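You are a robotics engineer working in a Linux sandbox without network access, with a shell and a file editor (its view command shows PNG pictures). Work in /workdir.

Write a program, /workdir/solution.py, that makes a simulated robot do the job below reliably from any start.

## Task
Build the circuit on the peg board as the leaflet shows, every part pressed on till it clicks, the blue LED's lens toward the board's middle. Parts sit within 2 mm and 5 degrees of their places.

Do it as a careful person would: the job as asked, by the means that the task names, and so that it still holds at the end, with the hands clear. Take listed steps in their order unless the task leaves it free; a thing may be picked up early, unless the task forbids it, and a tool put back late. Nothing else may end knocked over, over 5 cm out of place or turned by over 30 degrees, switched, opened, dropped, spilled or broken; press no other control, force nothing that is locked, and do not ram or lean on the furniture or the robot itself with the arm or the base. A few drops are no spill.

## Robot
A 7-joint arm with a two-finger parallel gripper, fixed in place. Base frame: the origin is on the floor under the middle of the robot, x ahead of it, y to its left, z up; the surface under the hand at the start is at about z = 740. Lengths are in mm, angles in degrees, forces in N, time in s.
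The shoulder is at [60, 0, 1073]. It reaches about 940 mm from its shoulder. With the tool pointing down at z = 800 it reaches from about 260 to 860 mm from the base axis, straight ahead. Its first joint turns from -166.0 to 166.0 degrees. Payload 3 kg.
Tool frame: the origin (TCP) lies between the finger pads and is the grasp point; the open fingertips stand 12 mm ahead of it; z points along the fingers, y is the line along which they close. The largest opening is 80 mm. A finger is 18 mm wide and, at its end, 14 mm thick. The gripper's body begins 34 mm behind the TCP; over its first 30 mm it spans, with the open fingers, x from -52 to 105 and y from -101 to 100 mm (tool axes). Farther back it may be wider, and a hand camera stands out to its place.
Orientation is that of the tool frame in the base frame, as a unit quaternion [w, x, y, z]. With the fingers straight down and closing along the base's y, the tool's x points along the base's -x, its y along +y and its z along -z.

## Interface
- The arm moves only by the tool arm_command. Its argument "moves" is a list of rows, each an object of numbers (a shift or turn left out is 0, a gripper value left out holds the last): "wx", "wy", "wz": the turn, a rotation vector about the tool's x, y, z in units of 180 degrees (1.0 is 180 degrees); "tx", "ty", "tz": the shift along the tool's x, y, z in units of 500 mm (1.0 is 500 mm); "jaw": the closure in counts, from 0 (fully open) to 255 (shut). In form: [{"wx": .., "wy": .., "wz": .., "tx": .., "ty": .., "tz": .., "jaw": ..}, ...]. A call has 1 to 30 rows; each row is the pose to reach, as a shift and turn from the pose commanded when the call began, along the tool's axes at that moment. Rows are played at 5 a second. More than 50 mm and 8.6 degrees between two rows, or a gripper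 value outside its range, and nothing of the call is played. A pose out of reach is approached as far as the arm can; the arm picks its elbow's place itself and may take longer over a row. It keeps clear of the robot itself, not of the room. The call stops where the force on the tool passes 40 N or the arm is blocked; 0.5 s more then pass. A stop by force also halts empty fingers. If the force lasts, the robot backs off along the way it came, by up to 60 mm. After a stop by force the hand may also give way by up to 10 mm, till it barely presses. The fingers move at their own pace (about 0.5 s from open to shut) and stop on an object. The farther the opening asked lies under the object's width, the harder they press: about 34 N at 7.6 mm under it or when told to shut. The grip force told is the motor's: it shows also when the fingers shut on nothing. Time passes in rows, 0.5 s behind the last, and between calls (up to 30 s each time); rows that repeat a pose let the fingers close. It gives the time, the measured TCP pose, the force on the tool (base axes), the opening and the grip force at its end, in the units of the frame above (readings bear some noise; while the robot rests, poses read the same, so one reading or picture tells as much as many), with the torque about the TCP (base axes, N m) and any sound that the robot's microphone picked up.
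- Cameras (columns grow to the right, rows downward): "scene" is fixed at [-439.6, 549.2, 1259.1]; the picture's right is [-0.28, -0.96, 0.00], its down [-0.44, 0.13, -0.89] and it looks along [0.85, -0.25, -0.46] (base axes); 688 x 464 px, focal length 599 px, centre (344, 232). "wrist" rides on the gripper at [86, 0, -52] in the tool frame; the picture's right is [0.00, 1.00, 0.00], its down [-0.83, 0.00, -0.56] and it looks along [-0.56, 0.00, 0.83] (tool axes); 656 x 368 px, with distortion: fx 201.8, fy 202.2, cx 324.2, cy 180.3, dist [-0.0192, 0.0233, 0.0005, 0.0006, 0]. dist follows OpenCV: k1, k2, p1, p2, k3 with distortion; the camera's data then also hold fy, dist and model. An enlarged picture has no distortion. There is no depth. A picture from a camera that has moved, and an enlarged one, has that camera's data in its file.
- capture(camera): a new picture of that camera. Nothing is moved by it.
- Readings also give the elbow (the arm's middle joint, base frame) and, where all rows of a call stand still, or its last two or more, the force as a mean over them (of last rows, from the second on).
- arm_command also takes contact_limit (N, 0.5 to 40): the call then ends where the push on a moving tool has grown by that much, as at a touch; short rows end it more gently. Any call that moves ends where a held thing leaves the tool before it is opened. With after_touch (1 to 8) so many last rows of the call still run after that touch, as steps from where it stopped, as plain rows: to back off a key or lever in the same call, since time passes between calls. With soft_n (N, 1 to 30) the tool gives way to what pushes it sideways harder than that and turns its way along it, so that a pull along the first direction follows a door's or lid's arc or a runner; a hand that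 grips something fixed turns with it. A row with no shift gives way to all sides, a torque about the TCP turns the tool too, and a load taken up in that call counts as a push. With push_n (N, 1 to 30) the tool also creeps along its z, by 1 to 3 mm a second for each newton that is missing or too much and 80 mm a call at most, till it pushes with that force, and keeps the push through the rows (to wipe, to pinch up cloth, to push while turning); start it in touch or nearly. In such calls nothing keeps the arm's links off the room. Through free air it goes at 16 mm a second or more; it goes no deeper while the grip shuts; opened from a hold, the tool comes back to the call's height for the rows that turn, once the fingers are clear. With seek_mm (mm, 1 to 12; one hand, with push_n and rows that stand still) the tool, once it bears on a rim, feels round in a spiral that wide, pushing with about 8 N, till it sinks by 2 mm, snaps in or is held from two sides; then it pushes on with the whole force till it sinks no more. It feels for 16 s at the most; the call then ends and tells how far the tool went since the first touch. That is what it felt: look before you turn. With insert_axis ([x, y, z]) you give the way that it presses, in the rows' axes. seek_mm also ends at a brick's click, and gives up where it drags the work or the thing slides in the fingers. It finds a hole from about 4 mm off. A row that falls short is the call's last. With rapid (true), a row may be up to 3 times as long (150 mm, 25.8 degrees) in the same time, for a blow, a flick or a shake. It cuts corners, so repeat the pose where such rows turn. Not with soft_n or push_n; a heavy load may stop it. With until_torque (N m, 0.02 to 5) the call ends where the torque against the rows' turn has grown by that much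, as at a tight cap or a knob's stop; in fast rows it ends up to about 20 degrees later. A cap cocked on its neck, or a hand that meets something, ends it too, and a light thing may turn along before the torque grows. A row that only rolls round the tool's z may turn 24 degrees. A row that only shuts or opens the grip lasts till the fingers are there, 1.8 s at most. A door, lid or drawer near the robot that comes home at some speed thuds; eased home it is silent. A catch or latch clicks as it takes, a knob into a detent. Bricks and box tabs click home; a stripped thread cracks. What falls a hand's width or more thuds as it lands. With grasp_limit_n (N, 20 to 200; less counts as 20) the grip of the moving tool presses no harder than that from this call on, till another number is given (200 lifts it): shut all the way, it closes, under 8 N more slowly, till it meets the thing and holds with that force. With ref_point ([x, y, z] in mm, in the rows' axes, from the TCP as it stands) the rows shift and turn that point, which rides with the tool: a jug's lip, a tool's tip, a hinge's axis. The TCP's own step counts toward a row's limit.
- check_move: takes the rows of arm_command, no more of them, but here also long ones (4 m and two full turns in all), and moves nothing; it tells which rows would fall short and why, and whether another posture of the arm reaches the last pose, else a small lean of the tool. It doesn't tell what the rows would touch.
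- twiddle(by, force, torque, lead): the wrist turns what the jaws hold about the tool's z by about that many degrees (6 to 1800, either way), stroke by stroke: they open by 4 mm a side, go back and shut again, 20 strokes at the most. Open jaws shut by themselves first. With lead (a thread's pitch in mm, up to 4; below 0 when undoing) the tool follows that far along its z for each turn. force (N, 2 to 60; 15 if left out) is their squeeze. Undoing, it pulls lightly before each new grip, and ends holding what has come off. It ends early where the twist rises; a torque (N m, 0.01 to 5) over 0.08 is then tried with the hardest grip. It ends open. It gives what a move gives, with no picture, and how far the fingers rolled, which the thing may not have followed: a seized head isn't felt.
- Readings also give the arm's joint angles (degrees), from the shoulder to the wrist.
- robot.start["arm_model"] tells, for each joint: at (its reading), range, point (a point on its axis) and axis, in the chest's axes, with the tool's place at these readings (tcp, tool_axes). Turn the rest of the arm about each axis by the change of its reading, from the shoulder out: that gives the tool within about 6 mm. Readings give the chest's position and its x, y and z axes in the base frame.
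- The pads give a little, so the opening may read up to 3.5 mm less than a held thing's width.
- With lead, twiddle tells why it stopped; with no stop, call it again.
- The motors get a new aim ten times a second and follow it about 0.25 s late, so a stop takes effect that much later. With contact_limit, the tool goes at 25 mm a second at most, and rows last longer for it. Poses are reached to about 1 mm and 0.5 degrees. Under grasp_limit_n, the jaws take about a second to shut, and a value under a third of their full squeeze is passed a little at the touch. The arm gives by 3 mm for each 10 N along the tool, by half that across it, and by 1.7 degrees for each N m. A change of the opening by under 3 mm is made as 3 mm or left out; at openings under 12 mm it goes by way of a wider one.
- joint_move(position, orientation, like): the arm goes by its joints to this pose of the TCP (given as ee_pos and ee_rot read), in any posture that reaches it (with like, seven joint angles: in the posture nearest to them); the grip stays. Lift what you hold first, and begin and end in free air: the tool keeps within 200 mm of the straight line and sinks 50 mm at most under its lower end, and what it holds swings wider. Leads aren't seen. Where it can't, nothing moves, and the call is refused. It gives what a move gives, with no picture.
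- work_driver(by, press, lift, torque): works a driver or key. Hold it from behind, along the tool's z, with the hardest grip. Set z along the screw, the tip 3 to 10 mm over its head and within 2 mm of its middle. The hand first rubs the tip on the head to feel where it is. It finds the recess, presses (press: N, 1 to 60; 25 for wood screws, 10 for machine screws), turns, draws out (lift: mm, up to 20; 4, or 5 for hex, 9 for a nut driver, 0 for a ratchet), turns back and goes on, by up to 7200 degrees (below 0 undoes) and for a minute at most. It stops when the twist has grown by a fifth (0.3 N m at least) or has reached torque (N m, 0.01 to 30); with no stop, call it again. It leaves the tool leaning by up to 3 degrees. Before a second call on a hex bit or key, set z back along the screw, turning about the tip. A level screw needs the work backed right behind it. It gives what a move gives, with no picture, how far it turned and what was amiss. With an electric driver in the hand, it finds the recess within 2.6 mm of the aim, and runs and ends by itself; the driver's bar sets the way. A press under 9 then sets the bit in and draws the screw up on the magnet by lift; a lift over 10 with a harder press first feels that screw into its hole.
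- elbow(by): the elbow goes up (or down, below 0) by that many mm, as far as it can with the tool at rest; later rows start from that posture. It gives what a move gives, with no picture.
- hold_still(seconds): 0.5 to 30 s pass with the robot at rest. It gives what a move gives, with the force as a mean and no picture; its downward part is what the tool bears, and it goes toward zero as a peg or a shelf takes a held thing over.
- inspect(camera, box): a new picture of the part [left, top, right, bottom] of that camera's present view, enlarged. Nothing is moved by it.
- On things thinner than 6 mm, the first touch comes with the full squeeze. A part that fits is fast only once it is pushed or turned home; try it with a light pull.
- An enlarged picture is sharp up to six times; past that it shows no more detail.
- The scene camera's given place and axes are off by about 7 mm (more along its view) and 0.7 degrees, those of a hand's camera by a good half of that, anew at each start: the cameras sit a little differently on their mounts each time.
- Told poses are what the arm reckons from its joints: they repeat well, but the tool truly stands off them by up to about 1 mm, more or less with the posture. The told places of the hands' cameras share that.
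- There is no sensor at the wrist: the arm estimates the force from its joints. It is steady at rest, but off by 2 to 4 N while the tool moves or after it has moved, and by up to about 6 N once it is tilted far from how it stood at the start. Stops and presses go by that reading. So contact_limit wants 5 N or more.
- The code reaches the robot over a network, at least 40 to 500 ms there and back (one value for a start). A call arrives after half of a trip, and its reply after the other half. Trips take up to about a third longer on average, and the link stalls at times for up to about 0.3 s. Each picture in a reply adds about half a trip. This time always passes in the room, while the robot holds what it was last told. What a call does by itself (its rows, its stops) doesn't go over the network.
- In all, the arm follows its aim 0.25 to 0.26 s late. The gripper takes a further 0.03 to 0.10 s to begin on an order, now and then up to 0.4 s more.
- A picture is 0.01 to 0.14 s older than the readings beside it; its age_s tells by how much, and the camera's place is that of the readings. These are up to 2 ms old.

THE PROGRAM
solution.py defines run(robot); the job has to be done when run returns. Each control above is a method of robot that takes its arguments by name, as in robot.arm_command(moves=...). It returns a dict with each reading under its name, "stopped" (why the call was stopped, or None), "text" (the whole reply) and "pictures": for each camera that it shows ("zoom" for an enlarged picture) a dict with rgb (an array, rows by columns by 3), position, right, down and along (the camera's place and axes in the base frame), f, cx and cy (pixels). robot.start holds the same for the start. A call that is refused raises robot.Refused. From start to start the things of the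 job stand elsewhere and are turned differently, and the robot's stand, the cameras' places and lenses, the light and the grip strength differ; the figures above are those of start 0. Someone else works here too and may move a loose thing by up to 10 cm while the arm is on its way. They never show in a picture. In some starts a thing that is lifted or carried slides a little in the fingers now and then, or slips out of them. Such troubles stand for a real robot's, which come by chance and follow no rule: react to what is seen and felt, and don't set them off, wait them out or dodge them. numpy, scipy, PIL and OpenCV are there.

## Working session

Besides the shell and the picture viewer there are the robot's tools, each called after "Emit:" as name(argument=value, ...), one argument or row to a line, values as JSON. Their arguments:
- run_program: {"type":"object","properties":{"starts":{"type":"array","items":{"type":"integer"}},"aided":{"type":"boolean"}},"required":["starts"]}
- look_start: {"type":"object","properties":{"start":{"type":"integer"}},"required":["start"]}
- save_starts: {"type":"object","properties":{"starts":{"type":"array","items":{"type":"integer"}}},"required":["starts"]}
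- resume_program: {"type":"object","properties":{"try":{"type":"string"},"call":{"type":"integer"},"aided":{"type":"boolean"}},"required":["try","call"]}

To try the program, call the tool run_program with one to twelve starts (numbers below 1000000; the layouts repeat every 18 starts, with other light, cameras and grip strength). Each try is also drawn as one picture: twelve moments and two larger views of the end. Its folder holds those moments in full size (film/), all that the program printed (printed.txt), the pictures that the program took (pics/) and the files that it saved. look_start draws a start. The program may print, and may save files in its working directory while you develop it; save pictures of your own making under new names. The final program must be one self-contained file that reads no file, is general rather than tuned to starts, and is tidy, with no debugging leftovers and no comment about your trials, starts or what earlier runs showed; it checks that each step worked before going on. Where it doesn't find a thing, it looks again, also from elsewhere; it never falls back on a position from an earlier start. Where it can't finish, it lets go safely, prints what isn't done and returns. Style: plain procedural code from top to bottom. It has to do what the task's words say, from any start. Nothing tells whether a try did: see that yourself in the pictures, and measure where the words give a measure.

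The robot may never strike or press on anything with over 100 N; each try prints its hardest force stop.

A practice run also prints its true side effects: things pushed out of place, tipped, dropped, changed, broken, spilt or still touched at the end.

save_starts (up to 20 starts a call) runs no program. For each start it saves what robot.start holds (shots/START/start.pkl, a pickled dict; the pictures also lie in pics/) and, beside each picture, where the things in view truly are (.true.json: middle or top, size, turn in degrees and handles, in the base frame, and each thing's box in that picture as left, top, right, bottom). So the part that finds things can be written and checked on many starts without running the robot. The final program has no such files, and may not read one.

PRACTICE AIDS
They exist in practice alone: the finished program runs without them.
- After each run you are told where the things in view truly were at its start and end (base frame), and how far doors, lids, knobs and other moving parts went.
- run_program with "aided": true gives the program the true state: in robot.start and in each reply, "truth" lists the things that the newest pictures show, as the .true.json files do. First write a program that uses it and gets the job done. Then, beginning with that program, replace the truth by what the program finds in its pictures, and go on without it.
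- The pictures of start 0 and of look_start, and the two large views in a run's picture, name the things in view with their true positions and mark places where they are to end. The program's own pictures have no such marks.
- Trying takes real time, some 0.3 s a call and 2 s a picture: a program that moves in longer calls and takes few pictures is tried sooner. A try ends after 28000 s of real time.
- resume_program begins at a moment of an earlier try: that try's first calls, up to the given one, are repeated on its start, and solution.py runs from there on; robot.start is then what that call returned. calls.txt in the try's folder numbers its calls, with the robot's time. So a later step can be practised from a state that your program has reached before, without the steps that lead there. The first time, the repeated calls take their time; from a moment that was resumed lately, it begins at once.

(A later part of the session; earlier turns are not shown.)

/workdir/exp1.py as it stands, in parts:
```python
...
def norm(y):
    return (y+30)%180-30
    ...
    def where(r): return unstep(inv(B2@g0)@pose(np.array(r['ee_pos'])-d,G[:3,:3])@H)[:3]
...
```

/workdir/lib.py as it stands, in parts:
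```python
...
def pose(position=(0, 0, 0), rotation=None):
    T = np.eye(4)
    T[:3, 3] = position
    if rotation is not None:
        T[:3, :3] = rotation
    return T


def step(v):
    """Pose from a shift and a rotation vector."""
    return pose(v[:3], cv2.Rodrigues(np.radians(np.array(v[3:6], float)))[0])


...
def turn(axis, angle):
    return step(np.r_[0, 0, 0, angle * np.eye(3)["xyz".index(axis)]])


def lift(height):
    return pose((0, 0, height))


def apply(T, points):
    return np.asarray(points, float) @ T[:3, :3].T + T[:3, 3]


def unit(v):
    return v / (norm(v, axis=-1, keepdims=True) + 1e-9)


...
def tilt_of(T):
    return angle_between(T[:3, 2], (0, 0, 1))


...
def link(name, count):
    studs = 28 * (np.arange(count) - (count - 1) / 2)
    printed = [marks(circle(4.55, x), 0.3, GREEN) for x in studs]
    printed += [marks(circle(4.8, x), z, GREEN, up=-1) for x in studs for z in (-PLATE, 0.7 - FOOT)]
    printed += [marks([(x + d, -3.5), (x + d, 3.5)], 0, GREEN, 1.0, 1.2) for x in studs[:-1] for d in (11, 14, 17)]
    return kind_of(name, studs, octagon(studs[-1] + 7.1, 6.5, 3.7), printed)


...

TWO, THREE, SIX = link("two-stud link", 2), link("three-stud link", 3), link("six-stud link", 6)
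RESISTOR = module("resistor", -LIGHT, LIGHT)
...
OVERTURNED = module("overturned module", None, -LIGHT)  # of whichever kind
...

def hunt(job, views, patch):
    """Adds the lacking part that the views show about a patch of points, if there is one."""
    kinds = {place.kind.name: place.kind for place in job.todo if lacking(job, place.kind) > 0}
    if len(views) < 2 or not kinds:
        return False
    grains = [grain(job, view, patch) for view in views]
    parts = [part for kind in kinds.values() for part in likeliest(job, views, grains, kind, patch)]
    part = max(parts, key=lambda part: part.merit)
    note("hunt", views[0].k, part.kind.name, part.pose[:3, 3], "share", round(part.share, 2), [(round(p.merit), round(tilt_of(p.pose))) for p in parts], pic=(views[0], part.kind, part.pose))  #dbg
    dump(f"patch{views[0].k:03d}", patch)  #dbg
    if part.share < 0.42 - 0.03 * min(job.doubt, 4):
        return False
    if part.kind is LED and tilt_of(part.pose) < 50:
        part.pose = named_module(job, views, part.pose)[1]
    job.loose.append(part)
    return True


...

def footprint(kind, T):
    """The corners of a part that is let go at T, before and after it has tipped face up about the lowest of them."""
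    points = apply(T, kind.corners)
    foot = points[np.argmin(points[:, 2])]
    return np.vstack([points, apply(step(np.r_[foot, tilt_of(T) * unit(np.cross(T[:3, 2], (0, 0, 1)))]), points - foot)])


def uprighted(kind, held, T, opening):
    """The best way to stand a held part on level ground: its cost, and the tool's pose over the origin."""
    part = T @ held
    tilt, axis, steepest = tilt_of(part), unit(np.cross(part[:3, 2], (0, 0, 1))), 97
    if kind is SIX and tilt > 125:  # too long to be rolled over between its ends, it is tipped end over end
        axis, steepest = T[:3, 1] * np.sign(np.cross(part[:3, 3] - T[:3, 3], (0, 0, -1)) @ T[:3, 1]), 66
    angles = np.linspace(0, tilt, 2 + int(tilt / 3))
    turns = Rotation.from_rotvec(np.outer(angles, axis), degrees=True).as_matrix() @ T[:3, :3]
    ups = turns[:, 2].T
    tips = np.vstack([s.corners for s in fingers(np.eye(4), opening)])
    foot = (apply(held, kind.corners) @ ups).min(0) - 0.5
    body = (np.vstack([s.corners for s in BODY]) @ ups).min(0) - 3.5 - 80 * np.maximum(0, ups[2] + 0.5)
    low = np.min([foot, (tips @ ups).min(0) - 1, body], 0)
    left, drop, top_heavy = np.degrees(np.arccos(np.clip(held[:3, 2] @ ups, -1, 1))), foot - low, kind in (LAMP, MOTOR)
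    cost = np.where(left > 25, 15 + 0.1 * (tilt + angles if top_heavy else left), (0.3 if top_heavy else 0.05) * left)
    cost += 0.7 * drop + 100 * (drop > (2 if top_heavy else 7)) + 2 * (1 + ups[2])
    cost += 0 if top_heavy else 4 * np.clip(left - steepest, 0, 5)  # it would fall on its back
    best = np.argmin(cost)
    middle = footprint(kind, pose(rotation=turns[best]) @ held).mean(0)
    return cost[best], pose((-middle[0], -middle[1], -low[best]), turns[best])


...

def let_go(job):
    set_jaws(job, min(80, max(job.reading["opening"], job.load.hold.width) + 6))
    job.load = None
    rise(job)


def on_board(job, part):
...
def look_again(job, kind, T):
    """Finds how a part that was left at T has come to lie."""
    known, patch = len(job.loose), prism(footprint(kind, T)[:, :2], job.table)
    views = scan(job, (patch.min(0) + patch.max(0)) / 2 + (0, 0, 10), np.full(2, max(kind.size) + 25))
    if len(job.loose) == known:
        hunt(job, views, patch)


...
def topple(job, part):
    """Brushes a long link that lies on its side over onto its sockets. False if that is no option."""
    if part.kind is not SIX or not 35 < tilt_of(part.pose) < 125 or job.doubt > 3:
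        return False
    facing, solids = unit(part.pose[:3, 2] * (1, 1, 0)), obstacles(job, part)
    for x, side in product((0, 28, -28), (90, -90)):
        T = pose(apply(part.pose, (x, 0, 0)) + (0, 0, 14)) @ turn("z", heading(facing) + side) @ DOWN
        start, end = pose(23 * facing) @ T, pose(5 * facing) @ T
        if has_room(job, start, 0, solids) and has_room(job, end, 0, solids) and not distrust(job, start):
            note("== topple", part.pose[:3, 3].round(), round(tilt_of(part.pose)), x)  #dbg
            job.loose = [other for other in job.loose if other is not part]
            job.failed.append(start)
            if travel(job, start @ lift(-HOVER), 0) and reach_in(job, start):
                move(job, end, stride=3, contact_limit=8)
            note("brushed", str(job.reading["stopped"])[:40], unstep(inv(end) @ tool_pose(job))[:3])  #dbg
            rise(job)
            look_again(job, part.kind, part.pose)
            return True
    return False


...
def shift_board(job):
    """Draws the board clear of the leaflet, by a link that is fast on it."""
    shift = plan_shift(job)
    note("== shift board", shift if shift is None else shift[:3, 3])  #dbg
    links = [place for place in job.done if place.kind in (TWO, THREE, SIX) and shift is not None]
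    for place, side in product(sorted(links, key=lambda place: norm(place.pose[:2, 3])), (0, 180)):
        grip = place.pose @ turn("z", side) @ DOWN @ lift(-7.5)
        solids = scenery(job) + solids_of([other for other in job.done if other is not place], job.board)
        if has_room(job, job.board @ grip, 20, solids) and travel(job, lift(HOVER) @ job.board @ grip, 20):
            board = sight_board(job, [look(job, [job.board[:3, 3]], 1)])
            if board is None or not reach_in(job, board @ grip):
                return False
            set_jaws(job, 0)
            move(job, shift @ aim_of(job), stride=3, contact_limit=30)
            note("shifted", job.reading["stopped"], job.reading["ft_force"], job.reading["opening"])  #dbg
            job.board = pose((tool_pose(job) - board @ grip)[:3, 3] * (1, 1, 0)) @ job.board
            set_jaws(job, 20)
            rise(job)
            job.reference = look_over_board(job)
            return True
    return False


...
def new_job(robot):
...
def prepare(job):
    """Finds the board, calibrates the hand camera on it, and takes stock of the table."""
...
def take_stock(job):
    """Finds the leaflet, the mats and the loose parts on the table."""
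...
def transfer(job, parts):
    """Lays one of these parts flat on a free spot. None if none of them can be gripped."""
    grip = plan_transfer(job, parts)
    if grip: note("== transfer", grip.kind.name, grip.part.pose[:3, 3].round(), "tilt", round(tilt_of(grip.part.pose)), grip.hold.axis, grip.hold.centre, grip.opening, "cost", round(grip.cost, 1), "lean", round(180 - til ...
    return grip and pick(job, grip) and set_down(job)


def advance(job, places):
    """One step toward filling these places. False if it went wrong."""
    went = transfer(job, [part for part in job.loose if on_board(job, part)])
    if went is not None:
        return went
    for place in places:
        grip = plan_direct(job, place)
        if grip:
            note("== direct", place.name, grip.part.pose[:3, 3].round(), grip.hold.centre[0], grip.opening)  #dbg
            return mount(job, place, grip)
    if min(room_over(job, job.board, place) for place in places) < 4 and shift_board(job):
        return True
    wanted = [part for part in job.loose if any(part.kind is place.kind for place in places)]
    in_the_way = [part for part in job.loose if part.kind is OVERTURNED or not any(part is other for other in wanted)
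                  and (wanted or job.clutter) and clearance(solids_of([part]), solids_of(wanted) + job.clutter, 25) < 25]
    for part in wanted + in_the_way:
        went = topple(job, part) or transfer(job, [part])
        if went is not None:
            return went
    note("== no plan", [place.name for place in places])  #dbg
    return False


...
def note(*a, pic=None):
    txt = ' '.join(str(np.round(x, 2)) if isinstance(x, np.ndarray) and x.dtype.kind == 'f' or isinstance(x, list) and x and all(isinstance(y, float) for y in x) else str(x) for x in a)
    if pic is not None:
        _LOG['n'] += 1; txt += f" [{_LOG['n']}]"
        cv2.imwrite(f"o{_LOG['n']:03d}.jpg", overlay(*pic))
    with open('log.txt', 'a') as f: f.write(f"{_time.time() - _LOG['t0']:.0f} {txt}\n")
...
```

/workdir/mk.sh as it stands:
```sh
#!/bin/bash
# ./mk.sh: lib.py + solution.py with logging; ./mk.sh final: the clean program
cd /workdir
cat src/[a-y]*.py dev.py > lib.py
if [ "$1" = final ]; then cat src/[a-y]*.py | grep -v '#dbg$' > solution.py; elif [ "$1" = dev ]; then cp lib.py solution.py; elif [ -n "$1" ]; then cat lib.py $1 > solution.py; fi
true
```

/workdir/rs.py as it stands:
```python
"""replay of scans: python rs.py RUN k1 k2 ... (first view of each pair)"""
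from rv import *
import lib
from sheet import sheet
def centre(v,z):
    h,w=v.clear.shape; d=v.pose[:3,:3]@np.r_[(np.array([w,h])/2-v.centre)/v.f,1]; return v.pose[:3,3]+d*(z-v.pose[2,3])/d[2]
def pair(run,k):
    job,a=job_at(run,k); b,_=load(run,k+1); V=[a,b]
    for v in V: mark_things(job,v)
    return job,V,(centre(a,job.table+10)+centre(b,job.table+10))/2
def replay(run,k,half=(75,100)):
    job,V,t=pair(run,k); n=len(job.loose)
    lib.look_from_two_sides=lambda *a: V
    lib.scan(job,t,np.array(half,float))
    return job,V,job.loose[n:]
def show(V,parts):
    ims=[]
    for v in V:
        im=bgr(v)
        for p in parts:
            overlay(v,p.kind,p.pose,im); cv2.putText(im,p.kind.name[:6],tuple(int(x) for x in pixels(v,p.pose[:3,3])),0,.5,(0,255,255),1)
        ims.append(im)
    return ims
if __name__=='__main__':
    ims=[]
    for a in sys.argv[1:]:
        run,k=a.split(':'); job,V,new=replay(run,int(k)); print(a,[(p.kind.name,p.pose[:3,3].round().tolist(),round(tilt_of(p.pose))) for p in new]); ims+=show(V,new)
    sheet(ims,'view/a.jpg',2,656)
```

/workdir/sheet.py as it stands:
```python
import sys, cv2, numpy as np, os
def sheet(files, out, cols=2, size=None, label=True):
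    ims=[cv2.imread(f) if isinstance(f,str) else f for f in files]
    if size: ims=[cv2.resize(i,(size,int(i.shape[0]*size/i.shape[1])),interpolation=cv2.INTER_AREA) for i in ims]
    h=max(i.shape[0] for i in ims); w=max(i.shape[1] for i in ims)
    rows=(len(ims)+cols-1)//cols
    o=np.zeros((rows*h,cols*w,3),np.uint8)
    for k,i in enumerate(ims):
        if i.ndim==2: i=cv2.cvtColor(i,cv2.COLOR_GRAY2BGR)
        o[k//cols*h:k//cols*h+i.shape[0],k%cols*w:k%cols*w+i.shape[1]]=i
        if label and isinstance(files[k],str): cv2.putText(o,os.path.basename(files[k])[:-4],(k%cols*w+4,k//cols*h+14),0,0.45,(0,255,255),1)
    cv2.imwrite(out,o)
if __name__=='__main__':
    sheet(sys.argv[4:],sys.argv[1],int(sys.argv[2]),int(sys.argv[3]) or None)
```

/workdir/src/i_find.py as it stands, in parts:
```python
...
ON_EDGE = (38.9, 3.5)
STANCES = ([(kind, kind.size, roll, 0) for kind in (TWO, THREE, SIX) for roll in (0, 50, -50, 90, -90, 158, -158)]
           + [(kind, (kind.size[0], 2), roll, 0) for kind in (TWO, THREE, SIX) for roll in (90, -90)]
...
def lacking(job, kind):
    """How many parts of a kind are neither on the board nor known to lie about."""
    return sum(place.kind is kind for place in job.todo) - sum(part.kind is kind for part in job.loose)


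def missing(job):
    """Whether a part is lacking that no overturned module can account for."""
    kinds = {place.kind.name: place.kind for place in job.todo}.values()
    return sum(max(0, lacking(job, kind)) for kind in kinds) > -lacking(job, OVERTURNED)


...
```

Emit:
run_program(
  starts=[39,41],
)

```text
start 39: the program ran to its end; ended at 490 s after 304 calls; force stops 0; side effects: none; picture: runs/033_start39/film.png
truly, at the start (base frame, mm): peg board middle [561.0, 32.0, 750.0], turned -89.0 degrees; battery block middle [634.0, 400.0, 757.0], turned 87.0 degrees; six-stud link middle [576.0, 368.0, 751.0], turned -87.0 degrees; six-stud link middle [526.0, 337.0, 751.0], turned -91.0 degrees; three-stud link middle [484.0, 389.0, 751.0], turned -93.0 degrees; three-stud link middle [504.0, 231.0, 751.0], turned 9.0 degrees; three-stud link middle [441.0, 390.0, 751.0], turned -92.0 degrees; two-stud link middle [432.0, 254.0, 751.0], turned 87.0 degrees; two-stud link middle [398.0, 389.0, 751.0], turned -95.0 degrees; two-stud link middle [399.0, 329.0, 751.0], turned 178.0 degrees; two-stud link middle [429.0, 300.0, 751.0], turned -178.0 degrees; slide switch module middle [550.0, -331.0, 751.0], turned -88.0 degrees; fuse module middle [415.0, -367.0, 749.0], turned -84.0 degrees; resistor module middle [417.0, -168.0, 749.0], turned -14.0 degrees; resistor module middle [501.0, -390.0, 748.0], turned 101.0 degrees; resistor module middle [602.0, -222.0, 751.0], turned -86.0 degrees
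truly, at the end (base frame, mm): peg board middle [561.0, 32.0, 750.0], turned -89.0 degrees; battery block middle [634.0, 400.0, 757.0], turned 87.0 degrees; six-stud link middle [593.0, 339.0, 751.0], turned 3.0 degrees; six-stud link middle [462.0, 555.0, 745.0], turned -172.0 degrees; three-stud link middle [484.0, 389.0, 751.0], turned -93.0 degrees; three-stud link middle [504.0, 231.0, 751.0], turned 9.0 degrees; three-stud link middle [441.0, 390.0, 751.0], turned -92.0 degrees; two-stud link middle [432.0, 254.0, 751.0], turned 87.0 degrees; two-stud link middle [398.0, 389.0, 751.0], turned -95.0 degrees; two-stud link middle [399.0, 329.0, 751.0], turned 178.0 degrees; two-stud link middle [429.0, 300.0, 751.0], turned -178.0 degrees; slide switch module middle [550.0, -331.0, 751.0], turned -88.0 degrees; fuse module middle [415.0, -367.0, 749.0], turned -84.0 degrees; resistor module middle [417.0, -168.0, 749.0], turned -14.0 degrees; resistor module middle [501.0, -390.0, 748.0], turned 101.0 degrees; resistor module middle [602.0, -222.0, 751.0], turned -86.0 degrees

start 41: the program ran to its end; ended at 454 s after 328 calls; force stops 0; side effects: none; picture: runs/033_start41/film.png
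truly, at the start (base frame, mm): peg board middle [438.0, 295.0, 750.0], turned 39.0 degrees; battery block middle [264.0, 685.0, 757.0], turned 59.0 degrees; six-stud link middle [231.0, 572.0, 751.0], turned -50.0 degrees; six-stud link middle [196.0, 546.0, 751.0], turned -52.0 degrees; three-stud link middle [131.0, 561.0, 751.0], turned -54.0 degrees; three-stud link middle [307.0, 423.0, 745.0], turned -30.0 degrees; three-stud link middle [97.0, 535.0, 751.0], turned -53.0 degrees; two-stud link middle [193.0, 473.0, 751.0], turned -141.0 degrees; two-stud link middle [83.0, 485.0, 751.0], turned -172.0 degrees; two-stud link middle [353.0, 529.0, 751.0], turned 44.0 degrees; two-stud link middle [286.0, 563.0, 751.0], turned -82.0 degrees; slide switch module middle [646.0, 94.0, 751.0], turned -33.0 degrees; fuse module middle [628.0, -23.0, 751.0], turned -38.0 degrees; resistor module middle [507.0, 37.0, 749.0], turned 98.0 degrees; resistor module middle [659.0, 21.0, 751.0], turned -32.0 degrees; resistor module middle [632.0, 170.0, 751.0], turned -32.0 degrees
truly, at the end (base frame, mm): peg board middle [438.0, 295.0, 750.0], turned 39.0 degrees; battery block middle [264.0, 685.0, 757.0], turned 59.0 degrees; six-stud link middle [231.0, 572.0, 751.0], turned -50.0 degrees; six-stud link middle [-56.0, 660.0, 745.0], turned -150.0 degrees; three-stud link middle [131.0, 561.0, 751.0], turned -54.0 degrees; three-stud link middle [307.0, 423.0, 745.0], turned -30.0 degrees; three-stud link middle [97.0, 535.0, 751.0], turned -53.0 degrees; two-stud link middle [193.0, 473.0, 751.0], turned -141.0 degrees; two-stud link middle [83.0, 485.0, 751.0], turned -172.0 degrees; two-stud link middle [353.0, 529.0, 751.0], turned 44.0 degrees; two-stud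 link middle [286.0, 563.0, 751.0], turned -82.0 degrees; slide switch module middle [646.0, 94.0, 751.0], turned -33.0 degrees; fuse module middle [628.0, -23.0, 751.0], turned -38.0 degrees; resistor module middle [507.0, 37.0, 749.0], turned 98.0 degrees; resistor module middle [659.0, 21.0, 751.0], turned -32.0 degrees; resistor module middle [632.0, 170.0, 751.0], turned -32.0 degrees
```

```bash
cd /workdir; for s in 39 41; do echo == $s; grep -vE "calibrate|board |hover|gripped|by joints|elbow" runs/033_start$s/log.txt | cut -c1-200; done
```

```text
== 39
208 stock 20 of 20 clutter 0 grounds 3 lacking {}
247 THROWN [513. 527. 825.] 53
308 stock 20 of 20 clutter 0 grounds 3 lacking {}
308 STATE [([576.0, 369.0, 755.0], 3), ([512.0, 527.0, 749.0], 0)]
336 THROWN [593. 292. 853.] 63
384 stock 20 of 20 clutter 0 grounds 3 lacking {}
384 STATE [([512.0, 527.0, 749.0], 0), ([581.0, 268.0, 750.0], 156)]
389 == transfer six-stud link [581. 268. 750.] tilt 156 [0. 1. 0.] [24.   0.  -2.1] 22.0 cost 37.8 lean 50
414 landing [537.12 316.59 818.44] tilt 64 lean 67
414 route 0 50 0 0
425 set down True None 12.3 [-0.52 -0.31 -0.52] [  -2.   59.   28.   78.   22.   95. -138.]
447 hunt 83 six-stud link [510.02 335.4  750.1 ] share 0.24 [(-60, 3), (-68, 131), (-72, 128), (-53, 178)] [1]
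496 stock 20 of 20 clutter 0 grounds 3 lacking {}
496 STATE [([512.0, 527.0, 749.0], 0), ([594.0, 341.0, 755.0], 0)]
519 THROWN [513. 527. 841.] 65
560 stock 20 of 20 clutter 0 grounds 3 lacking {}
560 STATE [([594.0, 341.0, 755.0], 0), ([519.0, 520.0, 744.0], 159)]
561 == transfer six-stud link [519. 520. 744.] tilt 159 [0. 1. 0.] [ 0.   0.  -2.1] 22.0 cost 53.0 lean 0
575 landing [460.43 569.89 809.78] tilt 117 lean 63
590 set down True None 12.3 [-0.92 -0.28 -0.67] [  26.   67.   24.   64.   34.   81. -126.]
609 hunt 119 six-stud link [428.84 587.48 743.06] share 0.56 [(31, 25), (69, 143), (76, 142), (98, 158)] [2]
609 STATE [([594.0, 341.0, 755.0], 0), ([429.0, 587.0, 743.0], 158)]
611 == transfer six-stud link [429. 587. 743.] tilt 158 [0. 1. 0.] [64.   0.  -2.1] 22.0 cost 43.6 lean 20
632 landing [504.45 557.49 814.11] tilt 66 lean 93
632 route 0 50 0 0
646 set down True None 12.3 [-0.11  0.15 -0.21] [ 87.  50. -21. 102. -99.  71. -25.]
661 STATE [([594.0, 341.0, 755.0], 0), ([463.0, 550.0, 749.0], 0)]
678 landing [462.65 556.05 748.74] tilt 0 lean 0
685 set down True None 12.0 [ 0.07 -0.13 -0.65] [54. 50.  0. 92. -1. 38. 47.]
== 41
197 stock 20 of 20 clutter 0 grounds 3 lacking {}
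236 THROWN [ 99. 701. 841.] 65
272 stock 20 of 20 clutter 0 grounds 3 lacking {}
272 STATE [([230.0, 572.0, 754.0], 0), ([120.0, 693.0, 744.0], 158)]
275 == transfer six-stud link [120. 693. 744.] tilt 158 [0. 1. 0.] [-64.    0.   -2.1] 22.0 cost 43.4 lean 27
287 descent failed stopped in row 3: the force on [-0.07  0.75 -4.67  0.16 -0.05 -0.42] [-0.07  0.75 -4.67  0.16 -0.05 -0.42] [ 91.  42. -10. 112. -72.   2.  90.]
325 stock 20 of 20 clutter 0 grounds 3 lacking {}
325 STATE [([230.0, 572.0, 754.0], 0), ([120.0, 693.0, 744.0], 158)]
327 == transfer six-stud link [120. 693. 744.] tilt 158 [0. 1. 0.] [-64.    0.   -2.1] 22.0 cost 47.4 lean 27
337 descent failed stopped in row 3: the force on [-0.08 -0.15 -4.37 -0.   -0.04 -0.26] [-0.08 -0.15 -4.37 -0.   -0.04 -0.26] [102.  44. -21. 116. -48.  -5.  72.]
374 stock 20 of 20 clutter 0 grounds 3 lacking {}
374 STATE [([230.0, 572.0, 754.0], 0), ([120.0, 693.0, 744.0], 158)]
376 == transfer six-stud link [120. 693. 744.] tilt 158 [0. 1. 0.] [-13.    0.   -2.1] 22.0 cost 50.1 lean 27
395 landing [121.54 718.37 815.27] tilt 69 lean 83
396 route 0 50 0 0
409 set down True None 12.2 [ 0.57  0.24 -0.24] [ 109.   51.  -12.   99. -105.   64.  -26.]
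425 STATE [([230.0, 572.0, 754.0], 0), ([41.0, 717.0, 748.0], 0)]
453 THROWN [ 54. 707. 833.] 71
488 stock 20 of 20 clutter 0 grounds 3 lacking {}
488 STATE [([230.0, 572.0, 754.0], 0), ([45.0, 717.0, 748.0], 0)]
514 THROWN [ 54. 707. 828.] 67
549 stock 20 of 20 clutter 0 grounds 3 lacking {}
549 STATE [([230.0, 572.0, 754.0], 0), ([46.0, 717.0, 748.0], 0)]
575 THROWN [ 54. 707. 820.] 61
612 stock 20 of 20 clutter 0 grounds 3 lacking {}
612 STATE [([230.0, 572.0, 754.0], 0), ([30.0, 736.0, 744.0], 158)]
614 == transfer six-stud link [ 30. 736. 744.] tilt 158 [0. 1. 0.] [ 0.   0.  -2.1] 22.0 cost 53.2 lean 0
630 landing [  8.49 698.51 816.84] tilt 99 lean 81
641 set down True None 12.2 [ 0.09  0.09 -0.38] [69. 77. 14. 51. 55. 98. 51.]
654 STATE [([230.0, 572.0, 754.0], 0)]
```

```bash
cd /workdir && ./mk.sh && tail -1 runs/033_start41/scans.txt | cut -c1-300; k=$(tail -1 runs/033_start41/scans.txt | cut -c2-4); python rs.py 033_start41:$k
```

```text
(140, 2, [[1.0, 0.0, 0.0, 83.847], [0.0, 1.0, 0.0, 711.735], [0.0, 0.0, 1.0, 740.304], [0.0, 0.0, 0.0, 1.0]], [144.39120471829298, 144.39120471829298], [('overturned module', 111)])
033_start41:140 []
```

View /workdir/view/a.jpg

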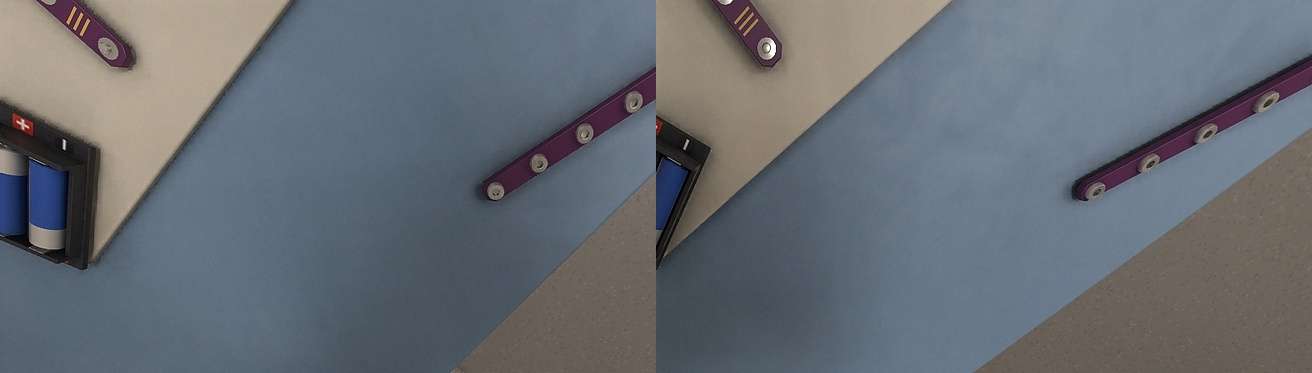

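```bash
cd /workdir && python - <<'E'
def sub(f,a,b):
    s=open(f'src/{f}.py').read(); assert s.count(a)==1,(f,a,s.count(a)); open(f'src/{f}.py','w').write(s.replace(a,b))
sub('j_plan','''    cost += 0 if top_heavy else 4 * np.clip(left - steepest, 0, 5)  # it would fall on its back
''','''    if not top_heavy:  # what would fall on its back again is better laid down as it lay
        cost += np.where(left > steepest + 4, 20 + 0.2 * angles, 4 * np.maximum(left - steepest, 0))
''')
sub('j_plan','''def footprint(kind, T):
    """The corners of a part that is let go at T, before and after it has tipped face up about the lowest of them."""
    points = apply(T, kind.corners)
    foot = points[np.argmin(points[:, 2])]
    return np.vstack([points, apply(step(np.r_[foot, tilt_of(T) * unit(np.cross(T[:3, 2], (0, 0, 1)))]), points - foot)])
''','''def footprint(kind, T):
    """The corners of a part that is let go at T, before and after it has tipped face up about the lowest of them."""
    points, tilt = apply(T, kind.corners), tilt_of(T) * (tilt_of(T) < 125)
    foot = points[np.argmin(points[:, 2])]
    return np.vstack([points, apply(step(np.r_[foot, tilt * unit(np.cross(T[:3, 2], (0, 0, 1)))]), points - foot)])
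''')
sub('i_find','''    return sum(max(0, lacking(job, kind)) for kind in kinds) > -lacking(job, OVERTURNED)
''','''    short = [kind for kind in kinds for _ in range(lacking(job, kind))]
    return len(short) > -lacking(job, OVERTURNED) or any(kind.size != OVERTURNED.size for kind in short)
''')
sub('k_act','''    let_go(job)
    if arrived:
        look_again(job, kind, T @ held)
''','''    let_go(job)
    if tilt_of(T @ held) > 90:
        job.failed.append(T)
    if arrived:
        look_again(job, kind, T @ held)
''')
sub('k_act','''    """Brushes a long link that lies on its side over onto its sockets. False if that is no option."""
    if part.kind is not SIX or not 35 < tilt_of(part.pose) < 125 or job.doubt > 3:
''','''    """Brushes a link that lies on its side over onto its sockets. False if that is no option."""
    if part.kind not in LINKS or not 45 < tilt_of(part.pose) < 110 or job.doubt > 3:
''')
sub('k_act','product((0, 28, -28), (90, -90))','product(sorted(part.kind.studs[:-1] + 14, key=abs), (90, -90))')
sub('k_act','place.kind in (TWO, THREE, SIX) and','place.kind in LINKS and')
sub('h_parts','TWO, THREE, SIX = link("two-stud link", 2),','LINKS = TWO, THREE, SIX = link("two-stud link", 2),')
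s=open('src/i_find.py').read().replace('(TWO, THREE, SIX)','LINKS'); open('src/i_find.py','w').write(s)
E
cat > exp21.py <<'E'


# short links are stood on their sides and brushed over again
def run(robot):
    job = new_job(robot)
    prepare(job)
    global sight_part
    for n, part in enumerate([p for p in job.loose if p.kind in (THREE, TWO) and tilt_of(p.pose) < 5][:6]):
        part = next((p for p in job.loose if norm(p.pose[:3, 3] - part.pose[:3, 3]) < 5), None)
        if not part: continue
        part.pose = part.pose @ lift(-2.1) @ turn('x', (75, -85, 68)[n % 3]) @ lift(2.1)
        part.kind.holds, keep_holds = [h for h in part.kind.holds if h.axis[0] and h.width > 30], part.kind.holds
        keep, sight_part = sight_part, lambda job, part: part.pose
        note('ON SIDE', transfer(job, [part])); sight_part = keep; part.kind.holds = keep_holds
        if missing(job): take_stock(job)
        for _ in range(3):
            parts = [p for p in job.loose if p.kind in LINKS and tilt_of(p.pose) > 35]
            note('STATE', [(p.kind.name, p.pose[:3, 3].round().tolist(), round(tilt_of(p.pose))) for p in parts])
            if not parts: break
            topple(job, parts[0]) or transfer(job, parts)
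            if missing(job): take_stock(job)
E
./mk.sh exp21.py && python -c "import solution"
```

```text
(no output)
```

Emit:
run_program(
  starts=[39,41],
)

```text
start 39: the program ran to its end; ended at 397 s after 235 calls; force stops 0; side effects: none; picture: runs/034_start39/film.png
truly, at the start (base frame, mm): peg board middle [561.0, 32.0, 750.0], turned -89.0 degrees; battery block middle [634.0, 400.0, 757.0], turned 87.0 degrees; six-stud link middle [576.0, 368.0, 751.0], turned -87.0 degrees; six-stud link middle [526.0, 337.0, 751.0], turned -91.0 degrees; three-stud link middle [484.0, 389.0, 751.0], turned -93.0 degrees; three-stud link middle [504.0, 231.0, 751.0], turned 9.0 degrees; three-stud link middle [441.0, 390.0, 751.0], turned -92.0 degrees; two-stud link middle [432.0, 254.0, 751.0], turned 87.0 degrees; two-stud link middle [398.0, 389.0, 751.0], turned -95.0 degrees; two-stud link middle [399.0, 329.0, 751.0], turned 178.0 degrees; two-stud link middle [429.0, 300.0, 751.0], turned -178.0 degrees; slide switch module middle [550.0, -331.0, 751.0], turned -88.0 degrees; fuse module middle [415.0, -367.0, 749.0], turned -84.0 degrees; resistor module middle [417.0, -168.0, 749.0], turned -14.0 degrees; resistor module middle [501.0, -390.0, 748.0], turned 101.0 degrees; resistor module middle [602.0, -222.0, 751.0], turned -86.0 degrees
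truly, at the end (base frame, mm): peg board middle [561.0, 32.0, 750.0], turned -89.0 degrees; battery block middle [634.0, 400.0, 757.0], turned 87.0 degrees; six-stud link middle [576.0, 368.0, 751.0], turned -87.0 degrees; six-stud link middle [526.0, 337.0, 751.0], turned -91.0 degrees; three-stud link middle [565.0, 491.0, 745.0], turned 28.0 degrees; three-stud link middle [485.0, 518.0, 745.0], turned 42.0 degrees; three-stud link middle [463.0, 376.0, 751.0], turned -122.0 degrees; two-stud link middle [396.0, 316.0, 751.0], turned 100.0 degrees; two-stud link middle [398.0, 389.0, 751.0], turned -95.0 degrees; two-stud link middle [398.0, 559.0, 745.0], turned 179.0 degrees; two-stud link middle [474.0, 299.0, 751.0], turned 90.0 degrees; fuse module middle [415.0, -367.0, 749.0], turned -84.0 degrees; resistor module middle [417.0, -168.0, 749.0], turned -14.0 degrees; resistor module middle [501.0, -390.0, 748.0], turned 101.0 degrees; capacitor module middle [496.0, -223.0, 752.0], turned -88.0 degrees; link board middle [531.0, 336.0, 743.0], turned -91.0 degrees

start 41: the program ran to its end; ended at 365 s after 238 calls; force stops 0; side effects: none; picture: runs/034_start41/film.png
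truly, at the start (base frame, mm): peg board middle [438.0, 295.0, 750.0], turned 39.0 degrees; battery block middle [264.0, 685.0, 757.0], turned 59.0 degrees; six-stud link middle [231.0, 572.0, 751.0], turned -50.0 degrees; six-stud link middle [196.0, 546.0, 751.0], turned -52.0 degrees; three-stud link middle [131.0, 561.0, 751.0], turned -54.0 degrees; three-stud link middle [307.0, 423.0, 745.0], turned -30.0 degrees; three-stud link middle [97.0, 535.0, 751.0], turned -53.0 degrees; two-stud link middle [193.0, 473.0, 751.0], turned -141.0 degrees; two-stud link middle [83.0, 485.0, 751.0], turned -172.0 degrees; two-stud link middle [353.0, 529.0, 751.0], turned 44.0 degrees; two-stud link middle [286.0, 563.0, 751.0], turned -82.0 degrees; slide switch module middle [646.0, 94.0, 751.0], turned -33.0 degrees; fuse module middle [628.0, -23.0, 751.0], turned -38.0 degrees; resistor module middle [507.0, 37.0, 749.0], turned 98.0 degrees; resistor module middle [659.0, 21.0, 751.0], turned -32.0 degrees; resistor module middle [632.0, 170.0, 751.0], turned -32.0 degrees
truly, at the end (base frame, mm): peg board middle [438.0, 295.0, 750.0], turned 39.0 degrees; battery block middle [264.0, 685.0, 757.0], turned 59.0 degrees; six-stud link middle [231.0, 572.0, 751.0], turned -50.0 degrees; six-stud link middle [196.0, 546.0, 751.0], turned -52.0 degrees; three-stud link middle [107.0, 706.0, 745.0], turned -54.0 degrees; three-stud link middle [283.0, 398.0, 745.0], turned 120.0 degrees; three-stud link middle [-7.0, 637.0, 745.0], turned -54.0 degrees; two-stud link middle [157.0, 472.0, 751.0], turned -143.0 degrees; two-stud link middle [140.0, 530.0, 751.0], turned -169.0 degrees; two-stud link middle [353.0, 529.0, 751.0], turned 44.0 degrees; two-stud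 link middle [306.0, 582.0, 751.0], turned 99.0 degrees; link board middle [200.0, 549.0, 743.0], turned -53.0 degrees
```

```bash
cd /workdir; for s in 39 41; do echo == $s; grep -E "STATE|topple|brushed|STOP|fail|stock|hunt" runs/034_start$s/log.txt | cut -c1-200; done
```

```text
== 39
179 stock 20 of 20 clutter 0 grounds 3 lacking {}
215 STATE []
248 STATE []
285 STATE []
298 lift failed None 0.0
334 stock 20 of 20 clutter 0 grounds 3 lacking {}
334 STATE []
367 STATE []
402 STATE [('three-stud link', [458.0, 381.0, 756.0], 46)]
402 == topple [458. 381. 756.] 46 -14.0
416 brushed None [-0.02  0.12  0.19]
426 STATE []
== 41
168 stock 20 of 20 clutter 0 grounds 3 lacking {}
209 STATE []
241 STATE []
268 STATE [('three-stud link', [100.0, 702.0, 749.0], 45)]
268 == topple [100. 702. 749.] 45 -14.0
276 brushed None [ 0.55 -0.31  0.15]
284 STATE []
322 STATE []
352 STATE []
364 lift failed None 0.0
394 stock 20 of 20 clutter 0 grounds 3 lacking {}
394 STATE []
```

```bash
cd /workdir && python - <<'E'
def sub(f,a,b):
    s=open(f'src/{f}.py').read(); assert s.count(a)==1,(f,a,s.count(a)); open(f'src/{f}.py','w').write(s.replace(a,b))
sub('k_act','''    """Finds how a part that was left at T has come to lie."""''','''    """Finds how a part that was left at T has come to lie. True if it is face up."""''')
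sub('k_act','''        hunt(job, views, patch)


def set_down''','''        hunt(job, views, patch)
    return any(tilt_of(part.pose) < 20 for part in job.loose[known:])


def set_down''')
sub('k_act','''False if that is no option."""
    if part.kind not in LINKS or not 45 < tilt_of(part.pose) < 110 or job.doubt > 3:
        return False
''','''None if that is no option."""
    if part.kind not in LINKS or not 37 < tilt_of(part.pose) < 110 or job.doubt > 3:
        return None
''')
sub('k_act','''            look_again(job, part.kind, part.pose)
            return True
    return False
''','''            return look_again(job, part.kind, part.pose)
    return None
''')
sub('y_job','''        went = topple(job, part) or transfer(job, [part])
''','''        went = topple(job, part)
        went = transfer(job, [part]) if went is None else went
''')
E
./mk.sh dev && python -c "import solution"
```

```text
(no output)
```

Emit:
run_program(
  starts=[45,46,47,48,49,50],
)

```text
start 45: the program ran to its end; ended at 1227 s after 851 calls; force stops 0; side effects: none; picture: runs/035_start45/film.png
truly, at the start (base frame, mm): peg board middle [350.0, 442.0, 750.0], turned -132.0 degrees; battery block middle [201.0, 830.0, 755.0], turned 146.0 degrees; six-stud link middle [226.0, 669.0, 751.0], turned 150.0 degrees; six-stud link middle [138.0, 668.0, 751.0], turned -45.0 degrees; three-stud link middle [71.0, 675.0, 751.0], turned -47.0 degrees; three-stud link middle [210.0, 568.0, 748.0], turned -86.0 degrees; three-stud link middle [18.0, 621.0, 751.0], turned -136.0 degrees; two-stud link middle [126.0, 518.0, 751.0], turned 64.0 degrees; two-stud link middle [325.0, 689.0, 748.0], turned -116.0 degrees; two-stud link middle [82.0, 542.0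, 751.0], turned -49.0 degrees; two-stud link middle [279.0, 712.0, 751.0], turned -160.0 degrees; slide switch module middle [604.0, 209.0, 751.0], turned -44.0 degrees; fuse module middle [500.0, 163.0, 751.0], turned -45.0 degrees; resistor module middle [402.0, 223.0, 749.0], turned 15.0 degrees; resistor module middle [566.0, 172.0, 751.0], turned -41.0 degrees; resistor module middle [519.0, 249.0, 751.0], turned 42.0 degrees
truly, at the end (base frame, mm): peg board middle [349.0, 441.0, 750.0], turned -132.0 degrees; battery block middle [410.0, 508.0, 768.0], turned -42.0 degrees; six-stud link middle [249.0, 456.0, 762.0], turned -132.0 degrees; six-stud link middle [374.0, 343.0, 762.0], turned -132.0 degrees; three-stud link middle [340.0, 431.0, 762.0], turned -42.0 degrees; three-stud link middle [265.0, 348.0, 762.0], turned -42.0 degrees; three-stud link middle [302.0, 390.0, 762.0], turned 138.0 degrees; two-stud link middle [427.0, 465.0, 770.0], turned 137.0 degrees; two-stud link middle [365.0, 521.0, 770.0], turned -42.0 degrees; two-stud link middle [448.0, 446.0, 762.0], turned -43.0 degrees; two-stud link middle [345.0, 540.0, 762.0], turned 138.0 degrees; slide switch module middle [440.0, 416.0, 770.0], turned -132.0 degrees; fuse module middle [315.0, 529.0, 770.0], turned -132.0 degrees; resistor module middle [223.0, 386.0, 770.0], turned -42.0 degrees; resistor module middle [381.0, 393.0, 770.0], turned -42.0 degrees; resistor module middle [344.0, 352.0, 770.0], turned -42.0 degrees
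The circuit is built.

start 46: the program ran to its end; ended at 1016 s after 744 calls; force stops 0; side effects: none; picture: runs/035_start46/film.png
truly, at the start (base frame, mm): peg board middle [412.0, 384.0, 750.0], turned -46.0 degrees; battery block middle [317.0, 608.0, 757.0], turned 20.0 degrees; six-stud link middle [233.0, 712.0, 751.0], turned 111.0 degrees; six-stud link middle [173.0, 562.0, 751.0], turned -45.0 degrees; three-stud link middle [172.0, 677.0, 751.0], turned 136.0 degrees; three-stud link middle [223.0, 459.0, 751.0], turned 50.0 degrees; three-stud link middle [76.0, 538.0, 751.0], turned -46.0 degrees; two-stud link middle [122.0, 478.0, 751.0], turned 130.0 degrees; two-stud link middle [24.0, 528.0, 751.0], turned -97.0 degrees; two-stud link middle [117.0, 436.0, 751.0], turned -49.0 degrees; two-stud link middle [165.0, 398.0, 749.0], turned -59.0 degrees; slide switch module middle [628.0, 123.0, 751.0], turned -44.0 degrees; fuse module middle [559.0, 2.0, 749.0], turned -4.0 degrees; resistor module middle [468.0, 123.0, 751.0], turned -72.0 degrees; resistor module middle [615.0, 54.0, 749.0], turned 141.0 degrees; resistor module middle [588.0, 237.0, 751.0], turned -42.0 degrees
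truly, at the end (base frame, mm): peg board middle [412.0, 384.0, 750.0], turned -46.0 degrees; battery block middle [349.0, 449.0, 768.0], turned 44.0 degrees; six-stud link middle [511.0, 402.0, 762.0], turned 134.0 degrees; six-stud link middle [390.0, 286.0, 762.0], turned -46.0 degrees; three-stud link middle [499.0, 293.0, 762.0], turned -136.0 degrees; three-stud link middle [422.0, 374.0, 762.0], turned 44.0 degrees; three-stud link middle [460.0, 333.0, 762.0], turned 44.0 degrees; two-stud link middle [313.0, 386.0, 762.0], turned 43.0 degrees; two-stud link middle [414.0, 483.0, 762.0], turned -136.0 degrees; two-stud link middle [394.0, 464.0, 770.0], turned -136.0 degrees; two-stud link middle [333.0, 406.0, 770.0], turned -136.0 degrees; slide switch module middle [444.0, 472.0, 770.0], turned -46.0 degrees; fuse module middle [322.0, 356.0, 770.0], turned -47.0 degrees; resistor module middle [462.0, 413.0, 770.0], turned -136.0 degrees; resistor module middle [459.0, 254.0, 770.0], turned -136.0 degrees; resistor module middle [501.0, 372.0, 770.0], turned 44.0 degrees
The circuit is built.

start 47: the program ran to its end; ended at 910 s after 545 calls; force stops 0; side effects: none; picture: runs/035_start47/film.png
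truly, at the start (base frame, mm): peg board middle [358.0, 475.0, 750.0], turned -46.0 degrees; battery block middle [159.0, 796.0, 757.0], turned -81.0 degrees; six-stud link middle [160.0, 696.0, 751.0], turned -40.0 degrees; six-stud link middle [131.0, 665.0, 751.0], turned -42.0 degrees; three-stud link middle [64.0, 668.0, 751.0], turned -44.0 degrees; three-stud link middle [141.0, 598.0, 751.0], turned -46.0 degrees; three-stud link middle [26.0, 613.0, 751.0], turned 110.0 degrees; two-stud link middle [116.0, 556.0, 751.0], turned -78.0 degrees; two-stud link middle [259.0, 648.0, 751.0], turned 73.0 degrees; two-stud link middle [81.0, 536.0, 751.0], turned -46.0 degrees; two-stud link middle [279.0, 710.0, 751.0], turned -72.0 degrees; slide switch module middle [613.0, 199.0, 751.0], turned -52.0 degrees; fuse module middle [527.0, 136.0, 751.0], turned -56.0 degrees; resistor module middle [454.0, 183.0, 748.0], turned 25.0 degrees; resistor module middle [570.0, 167.0, 751.0], turned -50.0 degrees; resistor module middle [591.0, 317.0, 751.0], turned -50.0 degrees
truly, at the end (base frame, mm): peg board middle [358.0, 475.0, 750.0], turned -46.0 degrees; battery block middle [162.0, 798.0, 757.0], turned -81.0 degrees; six-stud link middle [457.0, 493.0, 762.0], turned -46.0 degrees; six-stud link middle [337.0, 376.0, 762.0], turned -46.0 degrees; three-stud link middle [446.0, 385.0, 762.0], turned 45.0 degrees; three-stud link middle [407.0, 425.0, 762.0], turned -136.0 degrees; three-stud link middle [368.0, 465.0, 762.0], turned 45.0 degrees; two-stud link middle [259.0, 476.0, 762.0], turned -135.0 degrees; two-stud link middle [359.0, 574.0, 762.0], turned 44.0 degrees; two-stud link middle [81.0, 536.0, 751.0], turned -46.0 degrees; two-stud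 link middle [279.0, 710.0, 751.0], turned -72.0 degrees; slide switch module middle [613.0, 199.0, 751.0], turned -52.0 degrees; fuse module middle [527.0, 136.0, 751.0], turned -56.0 degrees; resistor module middle [454.0, 183.0, 748.0], turned 25.0 degrees; resistor module middle [570.0, 167.0, 751.0], turned -50.0 degrees; resistor module middle [591.0, 317.0, 751.0], turned -50.0 degrees
Not done: battery T2-R2, two-stud link Q2-R2, two-stud link T2-U2, switch P2-P4, fuse V2-V4, resistor P5-R5, resistor P7-R7, resistor T9-V9, LED V5-T5, lamp T7-V7, motor P9-R9, capacitor R5-R7, capacitor T7-T9

start 48: the program ran to its end; ended at 1942 s after 1261 calls; force stops 0; side effects: none; picture: runs/035_start48/film.png
truly, at the start (base frame, mm): peg board middle [355.0, 455.0, 750.0], turned -133.0 degrees; battery block middle [207.0, 764.0, 757.0], turned -147.0 degrees; six-stud link middle [164.0, 705.0, 751.0], turned -41.0 degrees; six-stud link middle [268.0, 648.0, 749.0], turned 40.0 degrees; three-stud link middle [67.0, 679.0, 751.0], turned -45.0 degrees; three-stud link middle [149.0, 528.0, 750.0], turned -161.0 degrees; three-stud link middle [37.0, 647.0, 751.0], turned -45.0 degrees; two-stud link middle [70.0, 719.0, 751.0], turned 129.0 degrees; two-stud link middle [-9.0, 636.0, 751.0], turned -177.0 degrees; two-stud link middle [81.0, 546.0, 751.0], turned -47.0 degrees; two-stud link middle [125.0, 622.0, 751.0], turned 36.0 degrees; slide switch module middle [580.0, 204.0, 751.0], turned 108.0 degrees; fuse module middle [572.0, 95.0, 751.0], turned 30.0 degrees; resistor module middle [455.0, 194.0, 751.0], turned -37.0 degrees; resistor module middle [399.0, 262.0, 745.0], turned -126.0 degrees; resistor module middle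 [549.0, 322.0, 751.0], turned -33.0 degrees
truly, at the end (base frame, mm): peg board middle [355.0, 455.0, 750.0], turned -133.0 degrees; battery block middle [416.0, 521.0, 768.0], turned -43.0 degrees; six-stud link middle [379.0, 357.0, 762.0], turned 48.0 degrees; six-stud link middle [255.0, 470.0, 762.0], turned 48.0 degrees; three-stud link middle [307.0, 403.0, 762.0], turned -42.0 degrees; three-stud link middle [269.0, 362.0, 762.0], turned 138.0 degrees; three-stud link middle [345.0, 444.0, 762.0], turned -43.0 degrees; two-stud link middle [300.0, 418.0, 766.0], turned -135.0 degrees; two-stud link middle [350.0, 554.0, 762.0], turned 137.0 degrees; two-stud link middle [453.0, 459.0, 762.0], turned -43.0 degrees; two-stud link middle [433.0, 478.0, 770.0], turned -43.0 degrees; slide switch module middle [445.0, 429.0, 770.0], turned 48.0 degrees; fuse module middle [321.0, 542.0, 770.0], turned 47.0 degrees; resistor module middle [386.0, 407.0, 770.0], turned -43.0 degrees; resistor module middle [228.0, 400.0, 770.0], turned -43.0 degrees; resistor module middle [349.0, 365.0, 770.0], turned -42.0 degrees
Not done: two-stud link T2-U2, lamp T7-V7, motor P9-R9, capacitor R5-R7, capacitor T7-T9

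start 49: the program ran to its end; ended at 1270 s after 791 calls; force stops 0; side effects: none; picture: runs/035_start49/film.png
truly, at the start (base frame, mm): peg board middle [470.0, 364.0, 750.0], turned -45.0 degrees; battery block middle [293.0, 725.0, 757.0], turned -112.0 degrees; six-stud link middle [279.0, 598.0, 751.0], turned -44.0 degrees; six-stud link middle [248.0, 568.0, 751.0], turned -46.0 degrees; three-stud link middle [220.0, 406.0, 751.0], turned 57.0 degrees; three-stud link middle [353.0, 485.0, 745.0], turned 50.0 degrees; three-stud link middle [137.0, 563.0, 751.0], turned 144.0 degrees; two-stud link middle [377.0, 551.0, 751.0], turned -20.0 degrees; two-stud link middle [217.0, 479.0, 751.0], turned 35.0 degrees; two-stud link middle [175.0, 491.0, 751.0], turned 29.0 degrees; two-stud link middle [329.0, 615.0, 751.0], turned -4.0 degrees; slide switch module middle [710.0, 103.0, 751.0], turned -44.0 degrees; fuse module middle [602.0, 31.0, 749.0], turned -170.0 degrees; resistor module middle [479.0, 143.0, 748.0], turned 131.0 degrees; resistor module middle [672.0, 66.0, 751.0], turned -41.0 degrees; resistor module middle [799.0, 219.0, 748.0], turned -42.0 degrees
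truly, at the end (base frame, mm): peg board middle [469.0, 363.0, 750.0], turned -45.0 degrees; battery block middle [405.0, 428.0, 768.0], turned 45.0 degrees; six-stud link middle [568.0, 383.0, 762.0], turned -45.0 degrees; six-stud link middle [449.0, 265.0, 762.0], turned -45.0 degrees; three-stud link middle [479.0, 354.0, 762.0], turned 45.0 degrees; three-stud link middle [558.0, 274.0, 762.0], turned 45.0 degrees; three-stud link middle [519.0, 314.0, 762.0], turned -135.0 degrees; two-stud link middle [390.0, 383.0, 770.0], turned 45.0 degrees; two-stud link middle [469.0, 462.0, 762.0], turned 45.0 degrees; two-stud link middle [370.0, 364.0, 762.0], turned 45.0 degrees; two-stud link middle [450.0, 443.0, 770.0], turned 45.0 degrees; slide switch module middle [499.0, 453.0, 770.0], turned -45.0 degrees; fuse module middle [380.0, 334.0, 770.0], turned 135.0 degrees; resistor module middle [558.0, 353.0, 770.0], turned 45.0 degrees; resistor module middle [519.0, 393.0, 770.0], turned 45.0 degrees; resistor module middle [518.0, 235.0, 770.0], turned 45.0 degrees
The circuit is built.

start 50: the program ran to its end; ended at 1622 s after 892 calls; force stops 0; side effects: none; picture: runs/035_start50/film.png
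truly, at the start (base frame, mm): peg board middle [399.0, 435.0, 750.0], turned -45.0 degrees; battery block middle [223.0, 782.0, 757.0], turned -87.0 degrees; six-stud link middle [172.0, 695.0, 751.0], turned -52.0 degrees; six-stud link middle [173.0, 633.0, 751.0], turned -45.0 degrees; three-stud link middle [172.0, 450.0, 748.0], turned 153.0 degrees; three-stud link middle [219.0, 519.0, 749.0], turned -116.0 degrees; three-stud link middle [76.0, 609.0, 751.0], turned -46.0 degrees; two-stud link middle [148.0, 537.0, 751.0], turned -46.0 degrees; two-stud link middle [47.0, 586.0, 751.0], turned 112.0 degrees; two-stud link middle [274.0, 670.0, 751.0], turned -178.0 degrees; two-stud link middle [321.0, 621.0, 749.0], turned 177.0 degrees; slide switch module middle [639.0, 174.0, 751.0], turned -44.0 degrees; fuse module middle [569.0, 62.0, 751.0], turned 160.0 degrees; resistor module middle [493.0, 132.0, 749.0], turned 70.0 degrees; resistor module middle [602.0, 137.0, 751.0], turned -41.0 degrees; resistor module middle [626.0, 358.0, 751.0], turned 153.0 degrees
truly, at the end (base frame, mm): peg board middle [399.0, 435.0, 750.0], turned -45.0 degrees; battery block middle [335.0, 499.0, 768.0], turned 45.0 degrees; six-stud link middle [498.0, 454.0, 762.0], turned -45.0 degrees; six-stud link middle [379.0, 336.0, 762.0], turned -45.0 degrees; three-stud link middle [409.0, 425.0, 762.0], turned -135.0 degrees; three-stud link middle [488.0, 346.0, 762.0], turned -135.0 degrees; three-stud link middle [449.0, 385.0, 762.0], turned -135.0 degrees; two-stud link middle [379.0, 514.0, 770.0], turned -135.0 degrees; two-stud link middle [300.0, 435.0, 762.0], turned 45.0 degrees; two-stud link middle [399.0, 534.0, 762.0], turned -135.0 degrees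; two-stud link middle [320.0, 455.0, 770.0], turned -135.0 degrees; slide switch module middle [429.0, 524.0, 770.0], turned -45.0 degrees; fuse module middle [310.0, 405.0, 770.0], turned 135.0 degrees; resistor module middle [449.0, 306.0, 770.0], turned 45.0 degrees; resistor module middle [449.0, 464.0, 770.0], turned 45.0 degrees; resistor module middle [488.0, 425.0, 770.0], turned -135.0 degrees
The circuit is built.
```

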